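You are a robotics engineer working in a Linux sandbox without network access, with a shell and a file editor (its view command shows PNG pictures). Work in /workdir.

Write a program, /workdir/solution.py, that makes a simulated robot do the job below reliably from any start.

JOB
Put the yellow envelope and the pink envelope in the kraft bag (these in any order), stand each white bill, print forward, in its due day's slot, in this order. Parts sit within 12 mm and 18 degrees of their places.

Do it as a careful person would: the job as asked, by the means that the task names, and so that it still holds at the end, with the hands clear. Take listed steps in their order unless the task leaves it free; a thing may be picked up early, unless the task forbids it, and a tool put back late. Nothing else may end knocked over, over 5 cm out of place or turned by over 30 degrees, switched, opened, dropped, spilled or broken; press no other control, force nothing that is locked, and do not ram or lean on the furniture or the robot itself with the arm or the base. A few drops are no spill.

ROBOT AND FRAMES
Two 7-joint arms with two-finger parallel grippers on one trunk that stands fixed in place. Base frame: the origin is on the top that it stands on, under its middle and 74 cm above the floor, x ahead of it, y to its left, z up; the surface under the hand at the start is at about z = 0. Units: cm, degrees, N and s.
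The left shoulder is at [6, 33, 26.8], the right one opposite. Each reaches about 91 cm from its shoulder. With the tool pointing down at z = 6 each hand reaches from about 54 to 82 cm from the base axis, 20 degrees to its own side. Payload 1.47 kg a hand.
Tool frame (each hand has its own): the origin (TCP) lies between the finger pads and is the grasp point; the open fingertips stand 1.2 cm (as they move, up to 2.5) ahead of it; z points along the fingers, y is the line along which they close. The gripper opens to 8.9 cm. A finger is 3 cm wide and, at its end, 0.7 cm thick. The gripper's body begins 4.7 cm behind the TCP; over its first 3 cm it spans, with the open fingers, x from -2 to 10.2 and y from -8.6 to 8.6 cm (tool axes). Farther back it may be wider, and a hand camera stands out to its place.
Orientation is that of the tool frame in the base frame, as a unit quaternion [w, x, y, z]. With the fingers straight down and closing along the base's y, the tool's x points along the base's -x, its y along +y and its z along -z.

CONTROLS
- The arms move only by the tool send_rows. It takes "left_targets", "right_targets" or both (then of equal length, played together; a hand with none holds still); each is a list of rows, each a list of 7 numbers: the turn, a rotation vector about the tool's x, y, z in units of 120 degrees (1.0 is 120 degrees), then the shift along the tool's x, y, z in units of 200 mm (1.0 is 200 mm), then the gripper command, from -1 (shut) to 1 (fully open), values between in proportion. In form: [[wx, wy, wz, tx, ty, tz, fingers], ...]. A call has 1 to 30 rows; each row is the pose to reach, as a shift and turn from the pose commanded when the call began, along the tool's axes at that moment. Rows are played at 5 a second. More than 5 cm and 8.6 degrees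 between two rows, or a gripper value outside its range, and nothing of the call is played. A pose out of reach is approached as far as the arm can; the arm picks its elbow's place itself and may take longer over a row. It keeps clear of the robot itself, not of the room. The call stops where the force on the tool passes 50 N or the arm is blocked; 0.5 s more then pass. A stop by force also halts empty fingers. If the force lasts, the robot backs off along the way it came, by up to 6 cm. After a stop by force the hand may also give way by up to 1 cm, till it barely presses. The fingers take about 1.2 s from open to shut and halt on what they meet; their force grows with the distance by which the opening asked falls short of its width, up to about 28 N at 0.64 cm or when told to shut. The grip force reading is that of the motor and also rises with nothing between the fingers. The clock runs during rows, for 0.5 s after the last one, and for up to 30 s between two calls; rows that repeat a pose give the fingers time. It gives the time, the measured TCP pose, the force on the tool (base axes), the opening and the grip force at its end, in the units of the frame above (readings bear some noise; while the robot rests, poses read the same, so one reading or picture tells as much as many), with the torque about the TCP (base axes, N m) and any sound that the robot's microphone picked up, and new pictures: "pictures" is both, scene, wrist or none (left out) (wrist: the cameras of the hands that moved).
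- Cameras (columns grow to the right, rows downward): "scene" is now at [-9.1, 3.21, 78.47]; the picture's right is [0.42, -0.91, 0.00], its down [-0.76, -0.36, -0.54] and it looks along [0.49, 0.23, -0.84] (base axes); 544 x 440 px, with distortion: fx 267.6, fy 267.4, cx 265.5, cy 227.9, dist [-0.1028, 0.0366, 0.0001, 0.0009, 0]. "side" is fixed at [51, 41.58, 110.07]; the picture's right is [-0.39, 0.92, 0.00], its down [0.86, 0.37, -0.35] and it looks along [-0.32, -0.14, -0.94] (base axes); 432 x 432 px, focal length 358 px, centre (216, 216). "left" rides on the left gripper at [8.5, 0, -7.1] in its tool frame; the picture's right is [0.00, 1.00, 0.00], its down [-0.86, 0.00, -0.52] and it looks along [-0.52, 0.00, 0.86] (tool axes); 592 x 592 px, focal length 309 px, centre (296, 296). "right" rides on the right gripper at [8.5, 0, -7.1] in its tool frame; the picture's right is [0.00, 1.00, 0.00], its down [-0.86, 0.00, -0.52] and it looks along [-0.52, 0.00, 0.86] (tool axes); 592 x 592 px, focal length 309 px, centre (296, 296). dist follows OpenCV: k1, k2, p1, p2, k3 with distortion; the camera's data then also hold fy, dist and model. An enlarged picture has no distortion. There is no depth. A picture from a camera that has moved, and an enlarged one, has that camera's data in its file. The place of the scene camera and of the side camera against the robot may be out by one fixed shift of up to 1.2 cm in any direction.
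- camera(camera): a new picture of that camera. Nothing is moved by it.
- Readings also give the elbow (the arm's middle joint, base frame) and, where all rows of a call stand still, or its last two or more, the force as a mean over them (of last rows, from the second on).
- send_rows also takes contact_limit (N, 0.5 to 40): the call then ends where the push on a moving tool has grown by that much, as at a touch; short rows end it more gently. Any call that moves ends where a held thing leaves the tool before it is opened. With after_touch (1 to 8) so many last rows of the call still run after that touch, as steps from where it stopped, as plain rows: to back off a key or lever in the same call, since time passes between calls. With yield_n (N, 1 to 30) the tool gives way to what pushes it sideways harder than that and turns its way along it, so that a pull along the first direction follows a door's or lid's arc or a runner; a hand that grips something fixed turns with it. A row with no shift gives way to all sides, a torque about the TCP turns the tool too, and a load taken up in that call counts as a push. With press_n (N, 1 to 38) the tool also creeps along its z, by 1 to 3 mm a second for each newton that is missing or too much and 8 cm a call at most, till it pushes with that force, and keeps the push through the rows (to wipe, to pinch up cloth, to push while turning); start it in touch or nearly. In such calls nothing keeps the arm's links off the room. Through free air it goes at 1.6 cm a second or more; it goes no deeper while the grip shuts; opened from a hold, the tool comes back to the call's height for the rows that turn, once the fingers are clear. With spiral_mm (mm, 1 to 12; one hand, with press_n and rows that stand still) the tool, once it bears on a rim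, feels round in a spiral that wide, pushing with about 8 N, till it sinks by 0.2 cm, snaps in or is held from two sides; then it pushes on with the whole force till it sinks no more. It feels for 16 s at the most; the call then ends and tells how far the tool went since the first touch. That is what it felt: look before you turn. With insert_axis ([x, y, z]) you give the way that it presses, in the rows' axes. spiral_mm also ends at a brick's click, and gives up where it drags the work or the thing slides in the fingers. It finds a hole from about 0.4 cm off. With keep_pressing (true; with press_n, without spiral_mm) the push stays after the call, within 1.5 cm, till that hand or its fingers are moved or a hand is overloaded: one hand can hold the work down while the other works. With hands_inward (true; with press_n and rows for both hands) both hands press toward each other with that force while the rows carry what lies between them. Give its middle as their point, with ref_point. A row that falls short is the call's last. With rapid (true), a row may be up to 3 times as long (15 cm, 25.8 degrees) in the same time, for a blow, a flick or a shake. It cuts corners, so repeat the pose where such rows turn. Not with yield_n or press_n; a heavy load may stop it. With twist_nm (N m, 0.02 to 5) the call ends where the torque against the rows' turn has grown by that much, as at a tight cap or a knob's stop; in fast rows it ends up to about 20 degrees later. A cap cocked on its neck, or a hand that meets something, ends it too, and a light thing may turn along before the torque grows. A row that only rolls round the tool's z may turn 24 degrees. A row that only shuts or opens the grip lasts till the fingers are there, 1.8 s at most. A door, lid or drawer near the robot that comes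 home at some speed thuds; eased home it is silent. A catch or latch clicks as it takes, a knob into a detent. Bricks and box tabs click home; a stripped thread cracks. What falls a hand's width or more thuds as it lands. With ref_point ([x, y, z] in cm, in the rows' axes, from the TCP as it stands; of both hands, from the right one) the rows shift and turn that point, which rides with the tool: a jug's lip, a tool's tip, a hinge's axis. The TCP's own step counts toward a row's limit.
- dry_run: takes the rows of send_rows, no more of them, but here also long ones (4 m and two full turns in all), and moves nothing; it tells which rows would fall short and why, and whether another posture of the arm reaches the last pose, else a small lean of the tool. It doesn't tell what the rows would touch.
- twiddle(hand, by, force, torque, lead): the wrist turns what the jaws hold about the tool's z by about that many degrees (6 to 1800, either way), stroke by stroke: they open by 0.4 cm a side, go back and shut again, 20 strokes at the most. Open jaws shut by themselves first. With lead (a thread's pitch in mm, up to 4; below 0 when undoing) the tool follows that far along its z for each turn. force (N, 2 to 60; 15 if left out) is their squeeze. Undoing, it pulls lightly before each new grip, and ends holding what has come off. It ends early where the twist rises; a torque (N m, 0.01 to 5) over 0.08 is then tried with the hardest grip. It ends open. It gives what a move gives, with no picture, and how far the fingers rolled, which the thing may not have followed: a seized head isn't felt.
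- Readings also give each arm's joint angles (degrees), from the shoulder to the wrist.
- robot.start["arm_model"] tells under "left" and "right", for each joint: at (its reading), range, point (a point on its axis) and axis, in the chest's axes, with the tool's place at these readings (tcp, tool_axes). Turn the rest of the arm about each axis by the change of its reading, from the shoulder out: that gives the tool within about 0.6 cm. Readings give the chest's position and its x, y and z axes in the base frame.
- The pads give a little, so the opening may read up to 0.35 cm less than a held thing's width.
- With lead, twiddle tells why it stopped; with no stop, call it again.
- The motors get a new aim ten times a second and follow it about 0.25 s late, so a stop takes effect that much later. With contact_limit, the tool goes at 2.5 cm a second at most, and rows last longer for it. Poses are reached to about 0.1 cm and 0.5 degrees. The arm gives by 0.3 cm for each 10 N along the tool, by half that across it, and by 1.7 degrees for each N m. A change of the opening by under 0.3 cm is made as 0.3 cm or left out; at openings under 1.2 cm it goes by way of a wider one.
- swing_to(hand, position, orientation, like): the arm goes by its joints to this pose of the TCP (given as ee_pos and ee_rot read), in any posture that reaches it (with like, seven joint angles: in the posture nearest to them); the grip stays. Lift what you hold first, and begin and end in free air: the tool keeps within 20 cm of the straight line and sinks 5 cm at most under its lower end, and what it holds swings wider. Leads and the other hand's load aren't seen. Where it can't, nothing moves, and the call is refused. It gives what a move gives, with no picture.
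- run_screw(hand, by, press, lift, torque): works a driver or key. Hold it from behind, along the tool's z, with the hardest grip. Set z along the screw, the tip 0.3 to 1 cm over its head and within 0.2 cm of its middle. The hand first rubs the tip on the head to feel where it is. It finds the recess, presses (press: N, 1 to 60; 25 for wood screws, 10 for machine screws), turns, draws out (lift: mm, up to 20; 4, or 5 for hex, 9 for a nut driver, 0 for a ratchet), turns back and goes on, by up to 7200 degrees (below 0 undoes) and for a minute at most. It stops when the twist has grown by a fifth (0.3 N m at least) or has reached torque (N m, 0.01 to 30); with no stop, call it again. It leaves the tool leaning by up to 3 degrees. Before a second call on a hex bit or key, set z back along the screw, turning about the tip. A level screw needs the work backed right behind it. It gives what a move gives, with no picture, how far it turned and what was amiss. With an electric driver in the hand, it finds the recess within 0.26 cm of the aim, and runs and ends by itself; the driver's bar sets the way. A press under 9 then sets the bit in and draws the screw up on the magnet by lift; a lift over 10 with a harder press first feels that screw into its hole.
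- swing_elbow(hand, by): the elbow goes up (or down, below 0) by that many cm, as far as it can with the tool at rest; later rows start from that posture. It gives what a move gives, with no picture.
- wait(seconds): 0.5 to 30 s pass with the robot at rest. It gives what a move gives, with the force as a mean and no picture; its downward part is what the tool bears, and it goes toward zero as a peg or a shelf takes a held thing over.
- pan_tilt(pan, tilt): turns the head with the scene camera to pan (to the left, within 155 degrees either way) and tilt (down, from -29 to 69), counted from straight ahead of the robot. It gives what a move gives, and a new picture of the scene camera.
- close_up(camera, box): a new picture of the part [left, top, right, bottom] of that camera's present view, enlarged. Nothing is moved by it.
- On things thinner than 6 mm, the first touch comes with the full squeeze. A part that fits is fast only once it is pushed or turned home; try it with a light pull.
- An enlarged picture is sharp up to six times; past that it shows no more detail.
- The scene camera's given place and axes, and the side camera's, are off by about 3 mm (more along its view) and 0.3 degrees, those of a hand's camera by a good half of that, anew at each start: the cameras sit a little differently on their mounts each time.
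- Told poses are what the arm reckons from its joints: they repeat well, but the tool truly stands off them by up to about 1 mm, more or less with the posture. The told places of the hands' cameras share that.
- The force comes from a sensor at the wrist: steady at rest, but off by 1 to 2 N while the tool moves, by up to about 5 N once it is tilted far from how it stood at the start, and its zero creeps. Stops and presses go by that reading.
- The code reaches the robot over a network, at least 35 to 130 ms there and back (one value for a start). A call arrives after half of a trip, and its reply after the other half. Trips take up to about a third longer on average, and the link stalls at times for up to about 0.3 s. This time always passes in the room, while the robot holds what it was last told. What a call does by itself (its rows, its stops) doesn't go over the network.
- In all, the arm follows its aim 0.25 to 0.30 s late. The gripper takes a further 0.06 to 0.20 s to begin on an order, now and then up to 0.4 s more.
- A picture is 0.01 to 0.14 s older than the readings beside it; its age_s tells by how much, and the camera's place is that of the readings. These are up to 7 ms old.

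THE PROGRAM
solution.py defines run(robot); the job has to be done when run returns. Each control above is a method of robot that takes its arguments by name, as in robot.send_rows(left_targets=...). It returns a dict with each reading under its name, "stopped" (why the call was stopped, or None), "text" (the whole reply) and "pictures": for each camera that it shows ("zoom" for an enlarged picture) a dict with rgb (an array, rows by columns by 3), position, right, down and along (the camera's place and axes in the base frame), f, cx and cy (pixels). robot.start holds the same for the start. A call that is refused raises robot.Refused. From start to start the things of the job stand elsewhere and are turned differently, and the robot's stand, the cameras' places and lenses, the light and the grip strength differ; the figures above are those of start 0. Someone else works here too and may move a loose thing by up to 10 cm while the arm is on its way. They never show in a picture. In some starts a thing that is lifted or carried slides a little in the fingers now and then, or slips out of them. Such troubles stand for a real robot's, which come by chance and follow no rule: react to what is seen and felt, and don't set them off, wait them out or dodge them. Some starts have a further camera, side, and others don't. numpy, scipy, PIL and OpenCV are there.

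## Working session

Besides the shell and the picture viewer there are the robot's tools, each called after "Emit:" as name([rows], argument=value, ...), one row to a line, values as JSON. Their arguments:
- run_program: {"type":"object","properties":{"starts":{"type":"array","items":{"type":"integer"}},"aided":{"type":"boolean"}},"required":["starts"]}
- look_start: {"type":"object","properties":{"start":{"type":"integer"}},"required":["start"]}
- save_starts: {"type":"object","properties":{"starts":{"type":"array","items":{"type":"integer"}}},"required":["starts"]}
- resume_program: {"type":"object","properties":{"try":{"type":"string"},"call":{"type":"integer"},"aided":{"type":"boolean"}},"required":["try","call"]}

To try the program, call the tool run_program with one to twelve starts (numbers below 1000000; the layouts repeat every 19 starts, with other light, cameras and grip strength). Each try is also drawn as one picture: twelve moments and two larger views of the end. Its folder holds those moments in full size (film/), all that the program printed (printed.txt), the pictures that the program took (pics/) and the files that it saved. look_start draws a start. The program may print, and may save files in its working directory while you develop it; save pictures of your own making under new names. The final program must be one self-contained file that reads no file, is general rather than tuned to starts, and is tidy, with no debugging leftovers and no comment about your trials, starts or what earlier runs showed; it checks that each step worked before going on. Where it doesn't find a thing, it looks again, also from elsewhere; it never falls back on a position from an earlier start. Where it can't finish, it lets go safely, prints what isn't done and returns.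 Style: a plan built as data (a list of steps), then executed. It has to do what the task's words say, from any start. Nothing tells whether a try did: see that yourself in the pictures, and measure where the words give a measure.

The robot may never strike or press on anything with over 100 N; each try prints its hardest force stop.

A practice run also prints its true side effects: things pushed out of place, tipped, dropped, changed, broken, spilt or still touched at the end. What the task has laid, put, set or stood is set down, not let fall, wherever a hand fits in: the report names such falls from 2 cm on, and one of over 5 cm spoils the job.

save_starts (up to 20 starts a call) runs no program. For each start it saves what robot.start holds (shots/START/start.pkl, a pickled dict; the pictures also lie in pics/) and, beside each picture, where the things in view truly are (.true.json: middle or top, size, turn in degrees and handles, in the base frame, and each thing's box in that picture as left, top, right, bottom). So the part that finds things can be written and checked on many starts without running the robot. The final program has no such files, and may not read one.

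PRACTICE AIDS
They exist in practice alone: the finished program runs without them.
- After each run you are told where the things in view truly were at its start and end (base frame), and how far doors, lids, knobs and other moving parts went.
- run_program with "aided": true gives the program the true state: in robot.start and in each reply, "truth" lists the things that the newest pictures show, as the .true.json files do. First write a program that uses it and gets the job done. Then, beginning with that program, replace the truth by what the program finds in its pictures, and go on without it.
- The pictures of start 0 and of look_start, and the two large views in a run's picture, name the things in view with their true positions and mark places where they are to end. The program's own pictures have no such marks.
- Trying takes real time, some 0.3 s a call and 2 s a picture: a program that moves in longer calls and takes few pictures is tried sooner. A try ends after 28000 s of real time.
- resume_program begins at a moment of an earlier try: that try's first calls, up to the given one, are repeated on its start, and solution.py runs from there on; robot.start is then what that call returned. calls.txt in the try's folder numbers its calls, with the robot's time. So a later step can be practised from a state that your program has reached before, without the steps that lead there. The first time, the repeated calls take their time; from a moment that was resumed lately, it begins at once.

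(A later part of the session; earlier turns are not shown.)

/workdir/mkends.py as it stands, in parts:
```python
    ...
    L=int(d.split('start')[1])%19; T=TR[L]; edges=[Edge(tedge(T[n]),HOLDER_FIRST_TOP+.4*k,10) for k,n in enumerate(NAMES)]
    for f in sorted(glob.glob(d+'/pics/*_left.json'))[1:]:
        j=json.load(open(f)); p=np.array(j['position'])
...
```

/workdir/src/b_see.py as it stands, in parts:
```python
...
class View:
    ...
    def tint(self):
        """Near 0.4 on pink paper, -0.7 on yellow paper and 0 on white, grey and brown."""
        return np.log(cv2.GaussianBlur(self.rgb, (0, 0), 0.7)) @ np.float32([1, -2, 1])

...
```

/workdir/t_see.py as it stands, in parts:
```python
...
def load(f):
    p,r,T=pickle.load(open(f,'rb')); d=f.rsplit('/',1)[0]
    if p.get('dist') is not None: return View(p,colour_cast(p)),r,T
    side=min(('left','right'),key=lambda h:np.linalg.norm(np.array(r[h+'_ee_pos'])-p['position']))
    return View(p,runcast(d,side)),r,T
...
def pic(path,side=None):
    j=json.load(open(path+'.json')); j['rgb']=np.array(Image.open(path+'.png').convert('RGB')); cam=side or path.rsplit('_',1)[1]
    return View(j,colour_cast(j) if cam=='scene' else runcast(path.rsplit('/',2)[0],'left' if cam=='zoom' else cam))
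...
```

View /workdir/my/m.png

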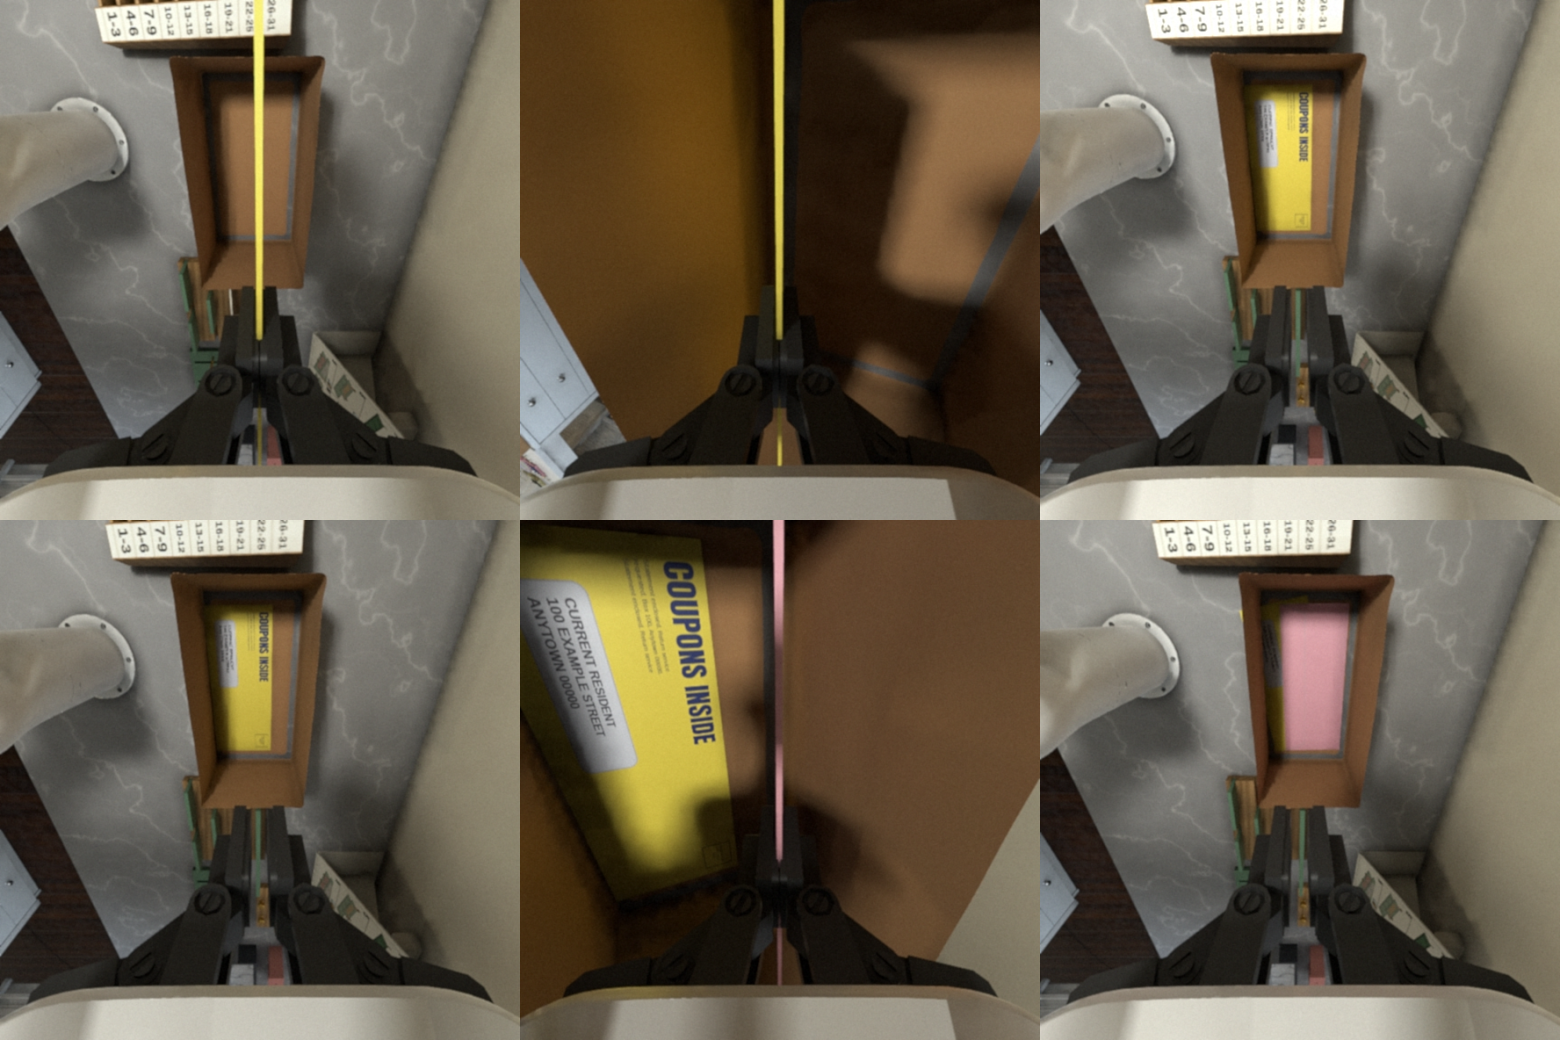

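View /workdir/runs/029_start2001/film/11_496s.png

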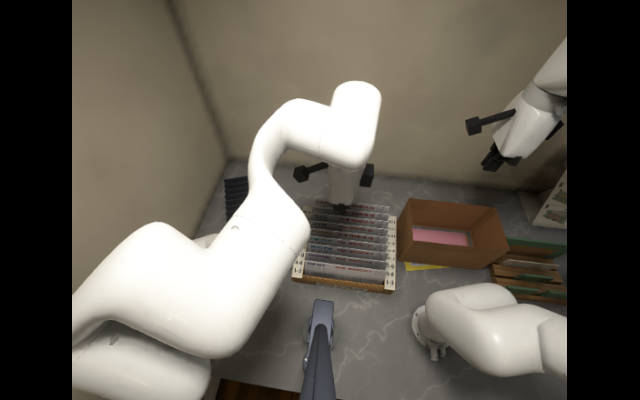

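```bash
cd /workdir && ls runs | tr '\n' ' '; cat > t29.py <<'EOF'
from t_see import *
ims=[]
for d in sorted(glob.glob('runs/02[0-9]_*')+glob.glob('runs/014_*')):
    best=None
    for f in sorted(glob.glob(d+'/pics/*_right.json')+glob.glob(d+'/pics/*_left.json')):
        j=json.load(open(f))
        if j['position'][2]<45 or '000_' in f: continue
        v=pic(f[:-5])
        if (v.tint[100:330,220:380]>.25).mean()>.12: best=v
    if best is None: print('none',d); continue
    a=np.ascontiguousarray(best.picture['rgb'][40:340,170:420]); cv2.putText(a,d[5:],(2,12),0,.45,(255,255,0),1); ims.append(a)
while len(ims)%7: ims.append(ims[0]*0)
Image.fromarray(np.vstack([np.hstack(ims[i:i+7]) for i in range(0,len(ims),7)])).save('my/m.png'); print(len(ims))
EOF
python3 t29.py
```

```text
002_start3 003_start3 004_start3 006_start11 006_start5 007_start11 007_start5 008_start0 008_start16 008_start5 008_start6 009_start0 010_start0 011_start0 012_start20 012_start21 012_start22 012_start23 012_start26 012_start27 012_start28 012_start29 012_start31 012_start32 012_start33 012_start34 013_start11 013_start17 013_start18 013_start6 014_start0 014_start11 014_start12 014_start16 015_start0 016_start0 017_start0 018_start3 018_start8 019_start8 020_start39 020_start40 020_start42 020_start43 020_start45 020_start47 020_start48 020_start51 020_start52 020_start53 021_start51 025_start51 026_start136 026_start139 026_start43 026_start51 026_start53 026_start9 027_start15 027_start24 028_start2000 028_start2001 028_start2002 028_start2003 028_start2004 028_start2005 028_start2006 028_start2007 028_start2008 028_start2009 029_start2001 029_start2005 none runs/020_start43
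none runs/021_start51Traceback (most recent call last):
  File "/workdir/t29.py", line 8, in <module>
    v=pic(f[:-5])
  File "/workdir/t_see.py", line 15, in pic
    return View(j,colour_cast(j) if cam=='scene' else runcast(path.rsplit('/',2)[0],'left' if cam=='zoom' else cam))
                                                      ~~~~~~~^^^^^^^^^^^^^^^^^^^^^^^^^^^^^^^^^^^^^^^^^^^^^^^^^^^^^^
  File "/workdir/t_see.py", line 12, in runcast
    def runcast(d,side): return colour_cast({'rgb':np.array(Image.open(f'{d}/pics/000_{side}.png').convert('RGB'))})
                                                            ~~~~~~~~~~^^^^^^^^^^^^^^^^^^^^^^^^^^^^
    fp = builtins.open(filename, "rb")
FileNotFoundError: [Errno 2] No such file or directory: 'runs/025_start51/pics/000_right.png'
```

View /workdir/my/m.png

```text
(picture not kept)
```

```bash
cd /workdir && sed -i "s#runs/02\[0-9\]_\*#runs/02[06789]_*#" t29.py && python3 t29.py
```

```text
none runs/020_start43
35
```

View /workdir/my/m.png

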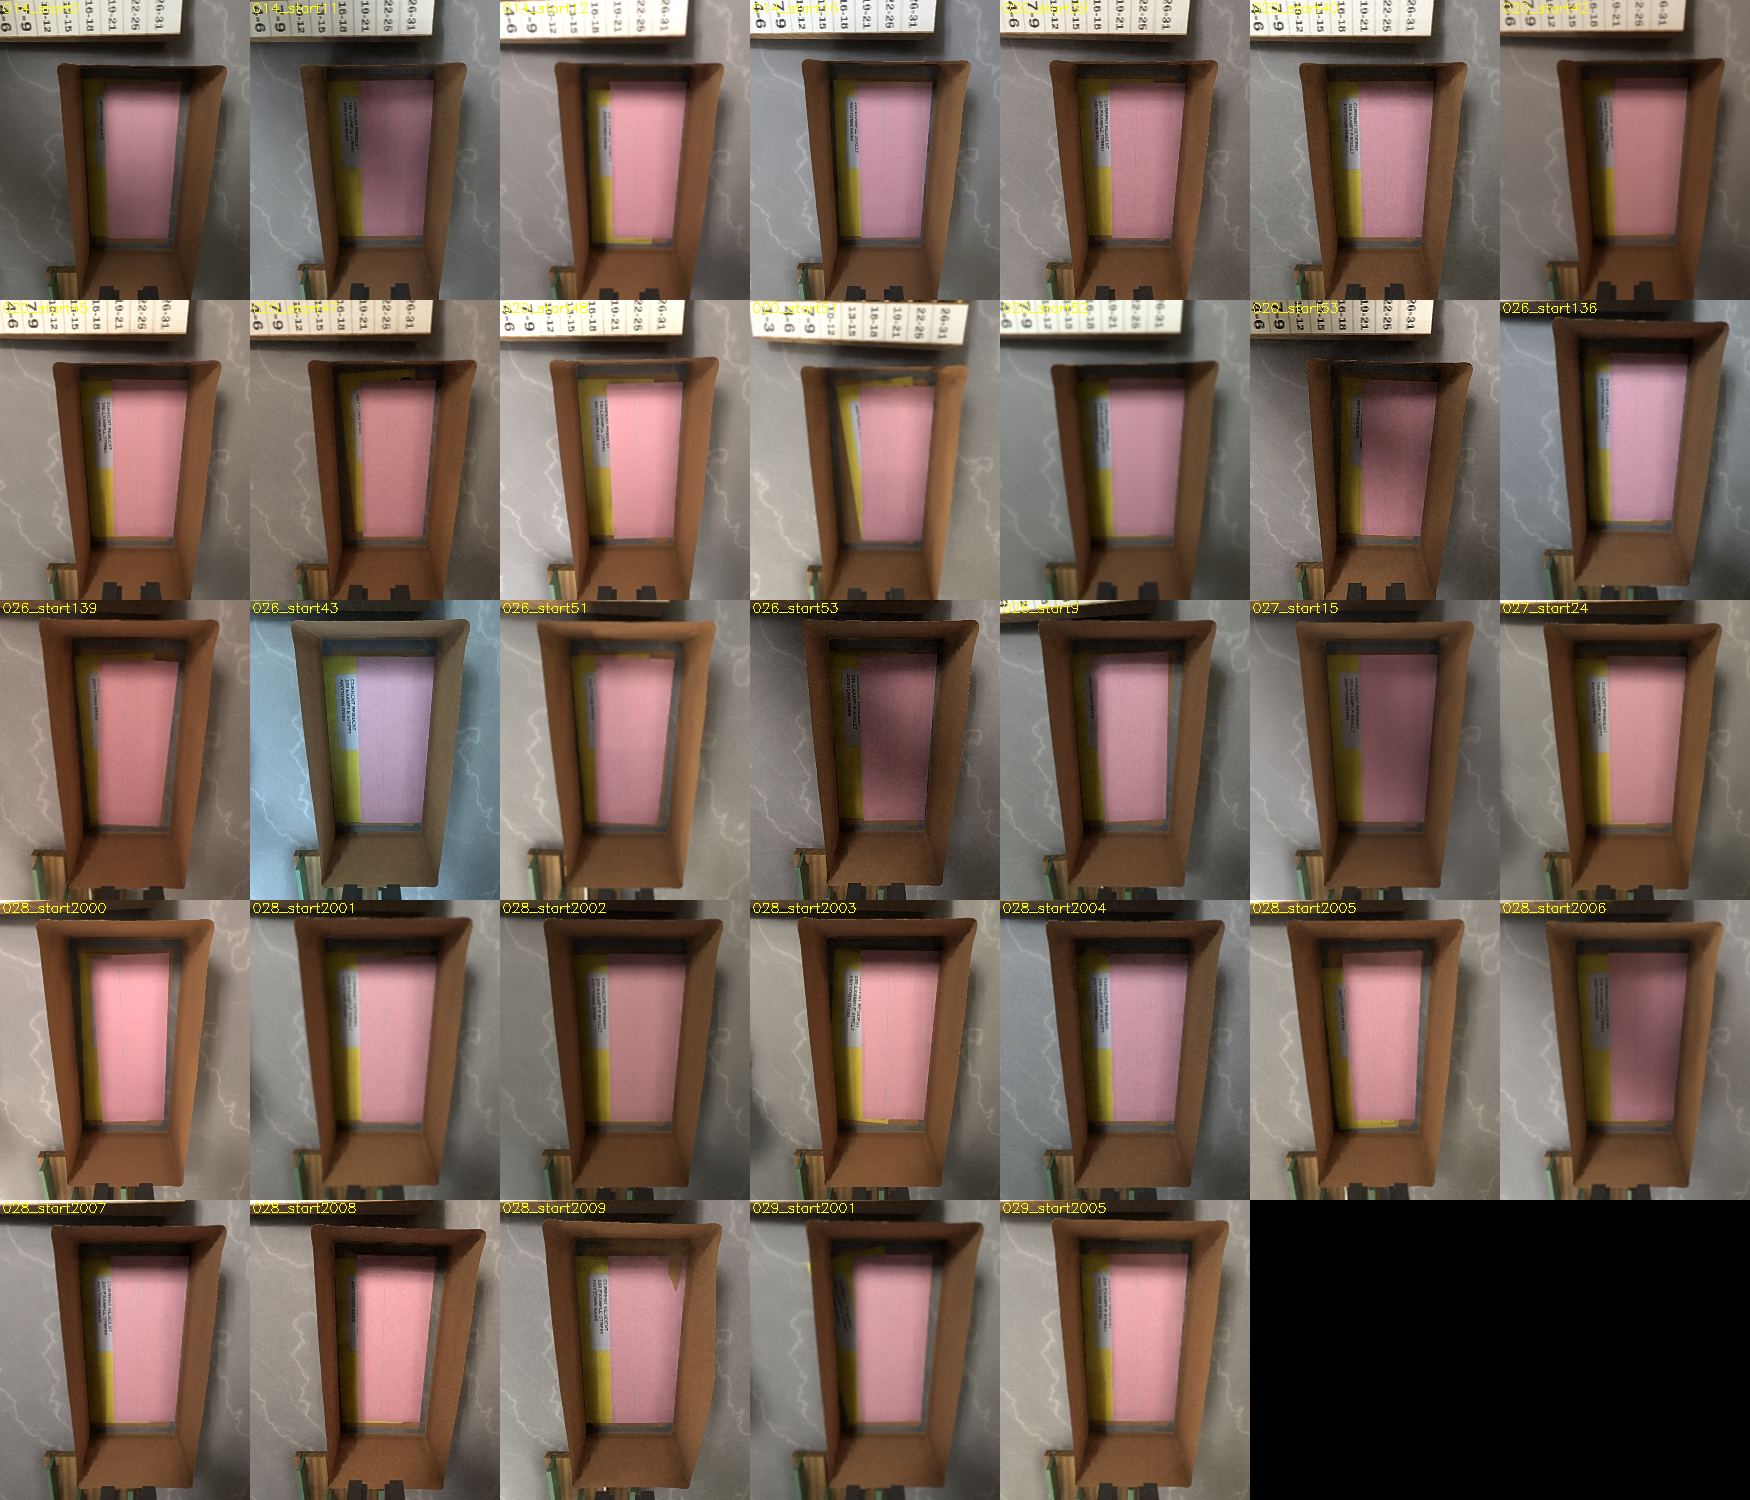

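```bash
cd /workdir && ls -la old | head -30; for f in exp_tail*.py; do echo "== $f"; cat $f; done | cut -c1-220 | head -150; for d in runs/00[2-9]_* runs/01[0-1]_* runs/01[5-9]_*; do echo "$d $(wc -l < $d/calls.txt) $(wc -c < $d/printed.txt)"; done
```

```text
total 72
drwxr-xr-x  4 agent agent  4096 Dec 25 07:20 .
drwxr-xr-x 10 agent agent  4096 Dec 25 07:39 ..
-rw-r--r--  1 agent agent 11702 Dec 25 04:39 aided_solution.py
-rw-r--r--  1 agent agent 43946 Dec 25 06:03 solution_020.py
drwxr-xr-x  2 agent agent  4096 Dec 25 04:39 src_v0
drwxr-xr-x  2 agent agent  4096 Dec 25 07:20 v028
== exp_tail.py


def run(robot):
    desk = Desk(robot); hand = desk.left; hand.opening = SHUT; hand.symmetry[70] = 1e-6
    desk.bag = Place(36.98, -12.09, 0.17); way = -1
    def show(tag):
        t = hand.reading["truth"]; t = t["things"] if isinstance(t, dict) else t
        T = {x["name"]: x for x in t}; e = T.get("pink envelope"); b = T.get("kraft bag")
        print(tag, hand.reading["left_ee_pos"], hand.reading["left_gripper_width"], e and (e["centre"], e.get("tilt"), e["foot_top_z"]), b and b["centre"][:2])
    lean = way * 22
    entry = desk.bag.at([-way * 6.4, 0, FOOT]) + (HEIGHT - GRASP_DEPTH) * desk.bag.upward(lean); axes = desk.bag.tool(lean)
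    hand.move((entry + 19 * UP, axes)); hand.feel((entry, axes), 3); show("in")
    S = [(hand.position, axes, 1.3)] + lay_down_states(desk.bag, way)
    hand.play(S[:17]); show(16)
    for i, s in enumerate(S[17:-1]):
        hand.play([s]); show(i+17)
    hand.grip(NARROW); hand.rise()
FOOT = 0.5
== exp_tail2.py


def run(robot):
    desk = Desk(robot); hand = desk.left; hand.opening = SHUT; hand.symmetry[70] = 1e-6
    desk.bag = Place(36.98, -12.09, 0.17); way = -1
    def show(tag):
        t = hand.reading["truth"]; t = t["things"] if isinstance(t, dict) else t
        T = {x["name"]: x for x in t}; e = T.get("pink envelope"); b = T.get("kraft bag")
        print(tag, hand.reading["left_ee_pos"], hand.reading["left_gripper_width"], e and (e["centre"], e.get("tilt"), e["foot_top_z"]), b and b["centre"][:2])
    lean = way * 22
    entry = desk.bag.at([-way * 6.4, 0, FOOT]) + (HEIGHT - GRASP_DEPTH) * desk.bag.upward(lean); axes = desk.bag.tool(lean)
    hand.move((entry + 19 * UP, axes)); hand.feel((entry, axes), 3); show("in")
    hand.look()
FOOT = 0.5
== exp_tail3.py


def run(robot):
    global ENTRY_LEAN
    desk = Desk(robot); desk.left.opening = SHUT; desk.right.opening = NARROW
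    desk.organizer = Place(25.75, 0.16, 0); desk.holder = Place(29.4, 34.8, 8.4); desk.bag = Place(33, -32.5)
    days = [0, 0, 20, 9, 28, 1, 23, 15, 5, 16, 11]
    desk.mail = [Envelope("white" if d else "pink", k, d, "bag" if not d else "slot" if d <= 20 else "holder") for k, d in enumerate(days)]
    print(execute(desk, [("gas", desk.file, desk.mail[2])]))
    ENTRY_LEAN = -6.0
    attempt(desk, "forward", desk.file, desk.mail[6])
    print([(x["name"], x["centre"], x.get("tilt")) for x in (lambda t: t["things"] if isinstance(t, dict) else t)(desk.left.reading["truth"]) if "insur" in x["name"]])
    ENTRY_LEAN = 7.0
    print(execute(desk, [("check", desk.check_bills)] ) if False else execute(desk, [("insurance", desk.file, desk.mail[6]), ("cable", desk.file, desk.mail[4]), ("check", desk.check_bills)]))
== exp_tail4.py


def _bag(h):
    t = h.reading["truth"]; t = t["things"] if isinstance(t, dict) else t
    return [(x["name"], x["centre"], x.get("yaw"), x.get("tilt")) for x in t if x["name"] in ("kraft bag", "yellow envelope")]


def colour_cast(p): return np.array([1.05, 1, 0.9])


def run(robot):
    robot.start.setdefault("pictures", {}); robot.start["pictures"].setdefault("left", 0); robot.start["pictures"].setdefault("right", 0)
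    desk = Desk(robot); h = desk.right; h.opening = SHUT
    desk.bag = Place(37.59, -37.16, 0.17)
    play = Hand.play
    def logged(self, states, **o):
        r = play(self, states, pictures="wrist", **o)
        print(len(states), h.position, h.reading["right_gripper_width"], h.reading["right_wrist_force"], (h.reading["stopped"] or "")[:30], _bag(h))
        return r
    Hand.play = logged
    desk.lay_in_bag(h, Envelope("yellow", 0), 1)
runs/002_start3 33 18794
runs/003_start3 42 1791
runs/004_start3 114 19103
runs/006_start11 3 889
runs/006_start5 3 755
runs/007_start11 177 27404
runs/007_start5 4 784
runs/008_start0 209 32948
runs/008_start16 207 32157
runs/008_start5 207 32476
runs/008_start6 207 32750
runs/009_start0 51 1370
runs/010_start0 53 1510
runs/011_start0 51 1372
runs/015_start0 53 1042
runs/016_start0 51 724
runs/017_start0 42 82
runs/018_start3 407 924
runs/018_start8 353 922
runs/019_start8 488 554
```

```bash
cd /workdir && for d in 003_start3 009_start0 010_start0 011_start0 015_start0 016_start0; do echo "== $d"; cat runs/$d/printed.txt | cut -c1-220; done; tail -45 runs/003_start3/solution.py; tail -30 runs/011_start0/solution.py
```

```text
== 003_start3
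time: 22.4
left_ee_pos: [30.05, 44.12, 39.87]
left_ee_rot: [-0.001, 0.001, 1.0, -0.001]
left_wrist_force: [0.1, 0.1, -0.1]
left_moment: [-0.02, 0.01, 0.0]
left_gripper_width: 8.87
left_grasp_force: 0.1
left_joint angles: [-52.7, -41.1, 16.0, 121.7, 10.6, 98.2, 140.9]
left_elbow: [-2.22, 19.8, 52.22]
right_ee_pos: [50.94, 4.96, 21.66]
right_ee_rot: [-0.263, 0.0, 0.965, 0.001]
right_wrist_force: [-1.4, -1.1, -0.2]
right_moment: [0.15, -0.16, -0.09]
right_gripper_width: 8.87
right_grasp_force: 0.1
right_joint angles: [32.1, 63.9, 1.3, 20.6, 17.5, 120.5, -141.4]
right_elbow: [30.2, -17.69, 34.99]
right hand out of reach, approached as far as the arm can: row 1 (row 1: the arm is stretched; short by 0.5 cm and 0.0 degrees)
right joints allow a turn about the tool's z of: [320.0, -30.0]
chest position: [-0.02, -0.02, 26.79]
chest axes: [[1.0, 0.0, 0.0], [0.0, 1.0, 0.0], [0.0, 0.0, 1.0]]
head pan, tilt: [5.2, 58.3]
time: 31.2
left_ee_pos: [35.84, 13.04, 29.93]
left_ee_rot: [-0.001, 0.0, 1.0, -0.001]
left_wrist_force: [0.2, 0.1, 0.1]
left_mean force: [0.09, 0.06, 0.07]
left_moment: [-0.01, 0.03, 0.0]
left_gripper_width: 8.87
left_grasp_force: 0.0
left_joint angles: [-54.7, -62.4, 53.7, 123.4, 46.7, 100.6, 168.5]
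left_elbow: [-4.7, 10.59, 43.06]
right_ee_pos: [37.73, 0.03, 32.58]
right_ee_rot: [0.198, -0.679, 0.679, 0.197]
right_wrist_force: [0.4, 0.1, 0.2]
right_mean force: [0.85, -0.64, -0.09]
right_moment: [-0.02, 0.04, 0.0]
right_gripper_width: 8.87
right_grasp_force: 0.0
right_joint angles: [151.8, -102.3, -45.4, 123.5, -77.6, 101.4, -175.1]
right_elbow: [33.7, -43.61, 24.21]
right joints allow a turn about the tool's z of: [360.0, 0.0]
chest position: [-0.02, -0.02, 26.79]
chest axes: [[1.0, 0.0, 0.0], [0.0, 1.0, 0.0], [0.0, 0.0, 1.0]]
head pan, tilt: [5.2, 58.3]
== 009_start0
a 46.2 [38.69, -12.41, 28.35] [-0.7, 0.0, -0.2] [40.3, -12.5, 23.3] 18 [18.3, 28.4] [37.8, -12.5, 6.4] None
b 48.4 [38.69, -12.46, 11.28] [-0.4, 0.1, 0.0] [40.4, -12.5, 6.3] 18 [1.2, 11.3] [37.8, -12.5, 6.4] None
c 50.1 [38.69, -12.48, 10.42] [-0.4, 0.2, 0.1] [40.4, -12.5, 5.4] 18 [0.4, 10.4] [37.8, -12.5, 6.4] None
d 51.1 [38.63, -12.44, 10.38] [-0.2, 0.0, 0.2] [40.2, -12.5, 5.0] 20 [0.0, 10.0] [37.8, -12.5, 6.4] None
e-18 52.2 [38.2, -12.55, 11.26] [-0.6, -0.2, 0.1] [40.0, -12.6, 5.0] 19 [0.0, 10.0] [37.8, -12.5, 6.4] None
e-12 53.3 [39.33, -12.48, 11.59] [-0.6, 0.0, 0.4] [40.7, -12.6, 5.2] 13 [0.0, 10.3] [37.8, -12.5, 6.4] None
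e-6 54.3 [40.39, -12.55, 11.74] [-0.6, 0.1, 0.7] [42.2, -12.1, 5.1] 17 [0.0, 10.1] [37.8, -12.5, 6.4] None
e0 55.4 [41.39, -12.46, 11.73] [-0.8, 0.1, -0.2] [42.7, -12.1, 5.2] 11 [0.0, 10.4] [37.8, -12.5, 6.4] None
e4 56.5 [42.09, -12.49, 11.8] [-0.6, 0.1, -0.4] [43.0, -12.0, 5.3] 6 [0.0, 10.5] [37.8, -12.5, 6.4] None
f 58.5 [42.09, -12.49, 14.23] [-0.6, 0.2, 0.0] [38.0, -12.4, 0.1] 90 [0.0, 0.2] [37.7, -12.5, 6.4] None
g 60.3 [37.94, -7.52, 34.0] [-0.3, 0.3, 0.0] [38.0, -12.4, 0.2] 90 [0.0, 0.3] [37.7, -12.5, 6.4] None
w 71.0 [37.95, -7.53, 33.99] [-0.2, 0.2, 0.1] [38.0, -12.4, 0.2] 90 [0.0, 0.3] [37.7, -12.5, 6.4] None
w 81.6 [37.95, -7.53, 33.99] [-0.1, 0.3, 0.1] [38.0, -12.4, 0.2] 90 [0.0, 0.3] [37.7, -12.5, 6.4] None
== 010_start0
a 46.0 [35.45, -12.39, 28.03] [-0.3, 0.2, 0.1] [33.5, -12.5, 23.1] 21 [18.2, 28.1] [37.8, -12.5, 6.4] 
b 48.3 [35.36, -12.49, 11.05] [-0.4, 0.2, -0.3] [33.4, -12.6, 6.2] 22 [1.2, 11.1] [37.8, -12.5, 6.4] 
c 49.9 [35.42, -12.51, 10.06] [-0.4, 0.3, -0.1] [33.5, -12.6, 5.2] 22 [0.2, 10.1] [37.8, -12.5, 6.4] 
d 51.0 [35.42, -12.5, 10.05] [0.2, 0.0, 0.4] [33.9, -12.6, 4.8] 26 [0.0, 9.5] [37.8, -12.5, 6.4] 
e32 52.1 [35.63, -12.44, 9.8] [-0.4, 0.0, 0.1] [34.0, -12.7, 4.7] 28 [0.0, 9.4] [37.8, -12.5, 6.4] 
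e40 53.3 [36.76, -12.53, 9.11] [-0.4, 0.1, 0.3] [34.5, -12.7, 4.3] 37 [0.0, 8.6] [37.7, -12.5, 6.4] 
e48 54.6 [37.67, -12.49, 8.17] [-0.4, 0.2, 0.3] [34.6, -12.7, 3.6] 48 [0.0, 7.2] [37.4, -12.5, 6.4] 
e56 55.9 [38.47, -12.53, 7.14] [-0.6, 0.0, -0.2] [35.1, -12.6, 0.1] 90 [0.0, 0.2] [37.2, -12.5, 6.4] 
e63 56.9 [39.1, -12.51, 6.11] [-0.2, 0.2, 0.1] [35.1, -12.6, 0.1] 90 [0.0, 0.2] [37.2, -12.5, 6.4] 
e70 58.0 [39.44, -12.43, 5.07] [-0.7, 0.1, 0.0] [35.2, -12.7, 0.1] 90 [0.0, 0.2] [37.2, -12.5, 6.4] 
e76 59.0 [39.74, -12.55, 3.98] [-0.3, -0.2, 0.0] [35.2, -12.7, 0.1] 90 [0.0, 0.2] [37.2, -12.5, 6.4] 
e82 60.1 [39.82, -12.5, 3.1] [0.1, 0.2, 0.4] [35.2, -12.7, 0.1] 90 [0.0, 0.2] [37.2, -12.5, 6.4] 
f 62.1 [38.39, -12.48, 7.04] [-0.5, -0.1, -0.5] [35.2, -12.7, 0.1] 90 [0.0, 0.2] [37.2, -12.5, 6.4] 
g 64.3 [37.76, -7.62, 34.0] [-0.9, 0.0, -0.3] [35.2, -12.7, 0.1] 90 [0.0, 0.2] [37.2, -12.5, 6.4] 
w 68.1 [37.76, -7.62, 33.99] [-0.8, 0.1, -0.3] [35.2, -12.7, 0.1] 90 [0.0, 0.2] [37.2, -12.5, 6.4] 
== 011_start0
a 46.0 [35.11, -12.36, 28.06] 0.16 [-0.2, 0.1, 0.1] [33.1, -12.5, 23.2] 22 [18.2, 28.1] [37.8, -12.5, 6.4] 
b 48.3 [35.2, -12.53, 11.0] 0.16 [-0.4, 0.2, -0.2] [33.3, -12.6, 6.1] 22 [1.2, 11.0] [37.8, -12.5, 6.4] 
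c 49.9 [35.19, -12.52, 10.1] 0.16 [-0.3, 0.4, -0.2] [33.2, -12.6, 5.2] 22 [0.3, 10.1] [37.8, -12.5, 6.4] 
d 51.4 [35.08, -12.49, 10.0] 1.29 [-0.5, 0.1, 0.1] [33.4, -12.6, 4.8] 25 [0.0, 9.7] [37.8, -12.5, 6.4] 
e44 52.6 [36.45, -12.44, 8.36] 2.92 [-0.7, 0.2, 0.1] [34.4, -12.5, 4.1] 41 [0.0, 8.1] [37.7, -12.5, 6.4] 
e54 53.7 [37.07, -12.49, 6.97] 3.63 [0.3, 0.4, -0.4] [34.5, -12.6, 3.2] 54 [0.0, 6.4] [37.3, -12.5, 6.4] 
e62 54.8 [37.38, -12.54, 5.76] 4.05 [-0.6, 0.2, 0.0] [34.2, -12.7, 1.9] 70 [0.0, 3.7] [36.8, -12.6, 6.4] 
e70 55.8 [37.7, -12.51, 4.57] 4.32 [-0.3, 0.3, -0.1] [34.5, -12.6, 0.1] 90 [0.0, 0.2] [36.7, -12.6, 6.4] 
e76 56.9 [37.92, -12.43, 3.75] 4.32 [-0.3, 0.3, 0.5] [34.4, -12.7, 0.1] 90 [0.0, 0.2] [36.7, -12.6, 6.4] 
e80 57.7 [38.08, -12.54, 3.07] 4.32 [-0.7, 0.2, 0.2] [34.4, -12.7, 0.1] 90 [0.0, 0.2] [36.7, -12.6, 6.4] 
f 59.5 [37.76, -12.46, 7.03] 4.32 [-0.6, 0.1, -0.4] [34.4, -12.6, 0.1] 90 [0.0, 0.2] [36.7, -12.6, 6.4] 
g 60.9 [37.85, -12.54, 7.02] 0.69 [-0.4, 0.1, 0.0] [34.5, -12.7, 0.1] 90 [0.0, 0.2] [36.7, -12.6, 6.4] 
g 63.2 [37.59, -7.49, 33.98] 0.69 [-0.1, 0.0, 0.1] [34.5, -12.7, 0.1] 90 [0.0, 0.2] [36.7, -12.6, 6.4] 
== 015_start0
in [39.67, -12.09, 10.28] 0.16 ([41.4, -12.4, 5.9], 22, [1.0, 10.8]) [36.8, -12.5]
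0 [39.67, -12.09, 10.28] 1.29 ([40.9, -12.3, 5.1], 16, [0.0, 10.2]) [36.8, -12.5]
1 [39.31, -12.05, 9.81] 1.61 ([40.5, -12.3, 4.9], 22, [0.0, 9.8]) [36.8, -12.5]
2 [38.81, -12.13, 9.29] 2.07 ([40.2, -12.3, 4.7], 28, [0.0, 9.4]) [36.8, -12.5]
3 [38.41, -12.1, 8.58] 2.6 ([39.8, -12.2, 4.5], 33, [0.1, 9.0]) [36.8, -12.5]
4 [38.07, -12.1, 8.04] 3.08 ([39.6, -12.2, 4.2], 38, [0.0, 8.5]) [36.9, -12.5]
5 [37.79, -12.06, 7.09] 3.47 ([39.4, -12.2, 4.0], 42, [0.0, 7.9]) [36.9, -12.5]
6 [37.66, -12.08, 6.39] 3.91 ([39.4, -12.2, 3.7], 47, [0.0, 7.3]) [36.9, -12.5]
7 [37.41, -12.12, 5.68] 4.21 ([39.6, -12.2, 3.1], 55, [0.0, 6.2]) [37.0, -12.5]
8 [37.34, -12.1, 4.96] 4.21 ([39.9, -12.2, 2.5], 63, [0.0, 5.0]) [37.2, -12.5]
9 [37.24, -12.15, 4.21] 4.6 ([39.9, -12.3, 1.9], 70, [0.0, 3.8]) [37.8, -12.5]
10 [37.11, -12.02, 3.44] 4.53 ([40.1, -12.2, 0.3], 90, [0.2, 0.4]) [38.2, -12.5]
11 [37.29, -12.09, 4.92] 4.53 ([40.1, -12.2, 0.3], 90, [0.2, 0.4]) [38.2, -12.5]
== 016_start0
in [39.59, -12.12, 9.62] 0.16 ([41.4, -12.4, 5.3], 22, [0.3, 10.2]) [36.8, -12.5]
16 [37.4, -12.12, 5.3] 4.37 ([39.9, -12.4, 2.6], 62, [0.0, 5.1]) [37.1, -12.5]
17 [37.39, -12.11, 4.77] 4.37 ([40.1, -12.3, 2.2], 66, [0.0, 4.4]) [37.5, -12.4]
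18 [37.25, -12.1, 4.44] 4.37 ([40.1, -12.3, 1.9], 71, [0.0, 3.7]) [37.5, -12.4]
19 [37.24, -12.11, 4.08] 4.37 ([40.2, -12.3, 1.5], 75, [0.0, 2.9]) [37.8, -12.4]
20 [37.1, -12.0, 3.65] 4.37 ([40.1, -12.2, 1.0], 80, [0.0, 2.0]) [37.8, -12.4]
21 [37.1, -12.16, 3.35] 4.37 ([40.1, -12.2, 0.3], 90, [0.2, 0.4]) [37.8, -12.4]
22 [37.29, -12.05, 4.98] 4.37 ([40.1, -12.2, 0.3], 90, [0.2, 0.4]) [37.9, -12.4]
23 [37.26, -12.05, 7.05] 4.37 ([40.1, -12.2, 0.3], 90, [0.2, 0.4]) [37.9, -12.4]
            pa,Ra=p,R
        return out
    def enc(s,h,poses,grip):
        p0,R0=s.pose(h)
        return [[*(np.degrees(Rot.from_matrix(R0.T@R).as_rotvec())/120),*(R0.T@(p-p0)/20),grip] for p,R in poses]
    def move(s,h,path,grip=None,step=4.5,turn=8,hold=1,**kw):
        if grip is not None: s.grip[h]=grip
        P=s.rows(h,path,grip,step,turn); P+=P[-1:]*hold
        for i in range(0,len(P),18):
            r=s.keep(s.r.send_rows(**{h+'_targets':[[float(v) for v in row] for row in s.enc(h,P[i:i+18],s.grip[h])]},**kw))
            if r['stopped']: print('STOP',r['stopped']); break
        return r
    def shot(s,cam,name,box=None):
        r=s.r.camera(camera=cam) if box is None else s.r.close_up(camera=cam,box=box)
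        p=r['pictures'][cam if box is None else 'zoom']
        pickle.dump((p,{k:v for k,v in s.last.items() if k!='pictures'},r.get('truth')),open(name+'.pkl','wb'))
        return p
def truth(r):
    t=r['truth']
    if isinstance(t,dict): t=t['things']
    return {x['name']:x for x in t}
CAM_P=np.array([8.5,0,-7.1]); CAM_R=np.array([[0,1,0],[-0.8572,0,-0.515],[-0.515,0,0.8572]]).T
def tool_for_cam(pos,along,down):
    a=np.array(along,float); a/=np.linalg.norm(a); d=np.array(down,float); d-=a*(a@d); d/=np.linalg.norm(d)
    C=np.array([np.cross(d,a),d,a]).T; R=C@CAM_R.T; R=Rot.from_matrix(R).as_matrix()
    return np.array(pos)-R@CAM_P,R
def run(robot):
    b=Bot(robot); T=truth(robot.start)
    org=np.array(T['bill organizer']['centre']); hol=np.array(T['letter holder']['centre']); bag=np.array(T['kraft bag']['centre'])
    for k,dx in enumerate(np.arange(-16,13,2.)):
        r=b.move('right',[tool_for_cam([org[0]+dx,org[1],32],[0.0,0,-1],[1,0,0])],hold=3)
        b.shot('right','e%02d'%k,[296-150,30,296+150,330])
    print(r['text'])
    Rr=rot([0,0,1],-90)@DOWN
    b.move('right',[([org[0],org[1]-22,32],DOWN)])
    b.move('left',[([org[0],org[1]+8,30],DOWN)])
    r=b.move('right',[tool_for_cam([org[0]+2,org[1]-16,34],[0,1,-0.5],[0,0,1])],hold=3) ; print(r['text'])
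    b.shot('right','f0')
    for g in (-0.7,-1):
        b.move('left',[([org[0],org[1]+8,30],DOWN)],grip=g,hold=6)
        b.shot('right','f%d'%(abs(g)*100))
    b.move('left',[([org[0],org[1]+8,30],Rr)],grip=-0.7,hold=6)
    b.shot('right','fr')
    b.shot('scene','fs',[170,80,290,200])
    b.shot('side','fd')
            if np.linalg.norm(e)<1e-4: break
        return q,np.linalg.norm(e)
def run(robot):
    b=Bot(robot); h='right'; b.grip[h]=-1
    def log(tag,r):
        T=truth(r); e=T.get('yellow envelope',{}); print(tag,r['time'],r[h+'_ee_pos'],r[h+'_gripper_width'],r[h+'_wrist_force'],e.get('centre'),e.get('tilt'),e.get('foot_top_z'),T.get('kraft bag',{}).get('centre'),(r['stopped'] or '')[:30])
    c=np.array([37.8,-12.5,0]); up=np.array([0,0,1.]); out=np.array([1,0,0.])
    F2=rot([0,1,0],22); R2=tool_of(F2); w2=F2[:,2]
    foot=c-out*6.6+up*0.3; tcp=foot+w2*10.5
    log('a',b.move(h,[(tcp+up*18,R2)]))
    log('b',b.move(h,[(tcp+up*1,R2)],step=2.5))
    log('c',b.move(h,[(tcp,R2)],step=0.3))
    log('d',b.move(h,[(tcp,R2)],grip=gcmd(1.3),hold=0))
    A=[26,45,60,72,80]
    def pose(ang):
        top=c-out*np.interp(ang,A,[6.8,7.4,7.7,7.8,7.8])+rot([0,1,0],ang)[:,2]*10.5
        g=np.interp(ang,A,[1.3,3,4,4.5,4.5])
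        F=rot([0,1,0],np.interp(ang,A,[22,17,7,1,-2])); 
        tip=top-F[:,2]*np.interp(ang,A,[2.2,2.0,1.7,1.2,0.8])-F[:,0]*g/2
        return tip+F[:,2]*(2.5-0.016*g*g),tool_of(F),g
    for angs in ((32,38,44),(49,54),(58,62),(66,70),(73,76),(80,)):
        P=[pose(a) for a in angs]
        rows=[[float(v) for v in b.enc(h,[(p,R)],gcmd(g))[0]] for p,R,g in P]
        log('e%d'%angs[-1],b.keep(robot.send_rows(right_targets=rows))); b.grip[h]=gcmd(P[-1][2])
    b.shot(h,'lean')
    Rr=rot([0,0,1],-90)@DOWN
    log('f',b.move(h,[(c+[0,0,7],Rr)],step=1.0,turn=4))
    log('g',b.move(h,[(c+[0,0,7],Rr)],grip=gcmd(0.75),hold=0))
    log('g',b.move(h,[(c+[0,0,20],Rr),(c+[0,5,34],Rr)]))
    b.shot(h,'done')
```

```bash
cd /workdir && cat > dev_bag.py <<'EOF'


# ---- experiment: bag steps only, both by the same wall
_sp = sorting_plan
def sorting_plan(desk):
    plan = [s for s in _sp(desk) if "envelope" in s[0]]
    return [s[:-1] + (1,) if s[0].startswith("put") else s for s in plan]
EOF
cat src/a_head.py src/b_see.py src/c_act.py dev_log.py dev_bag.py > solution.py && python3 -m py_compile solution.py && echo ok
```

```text
ok
```

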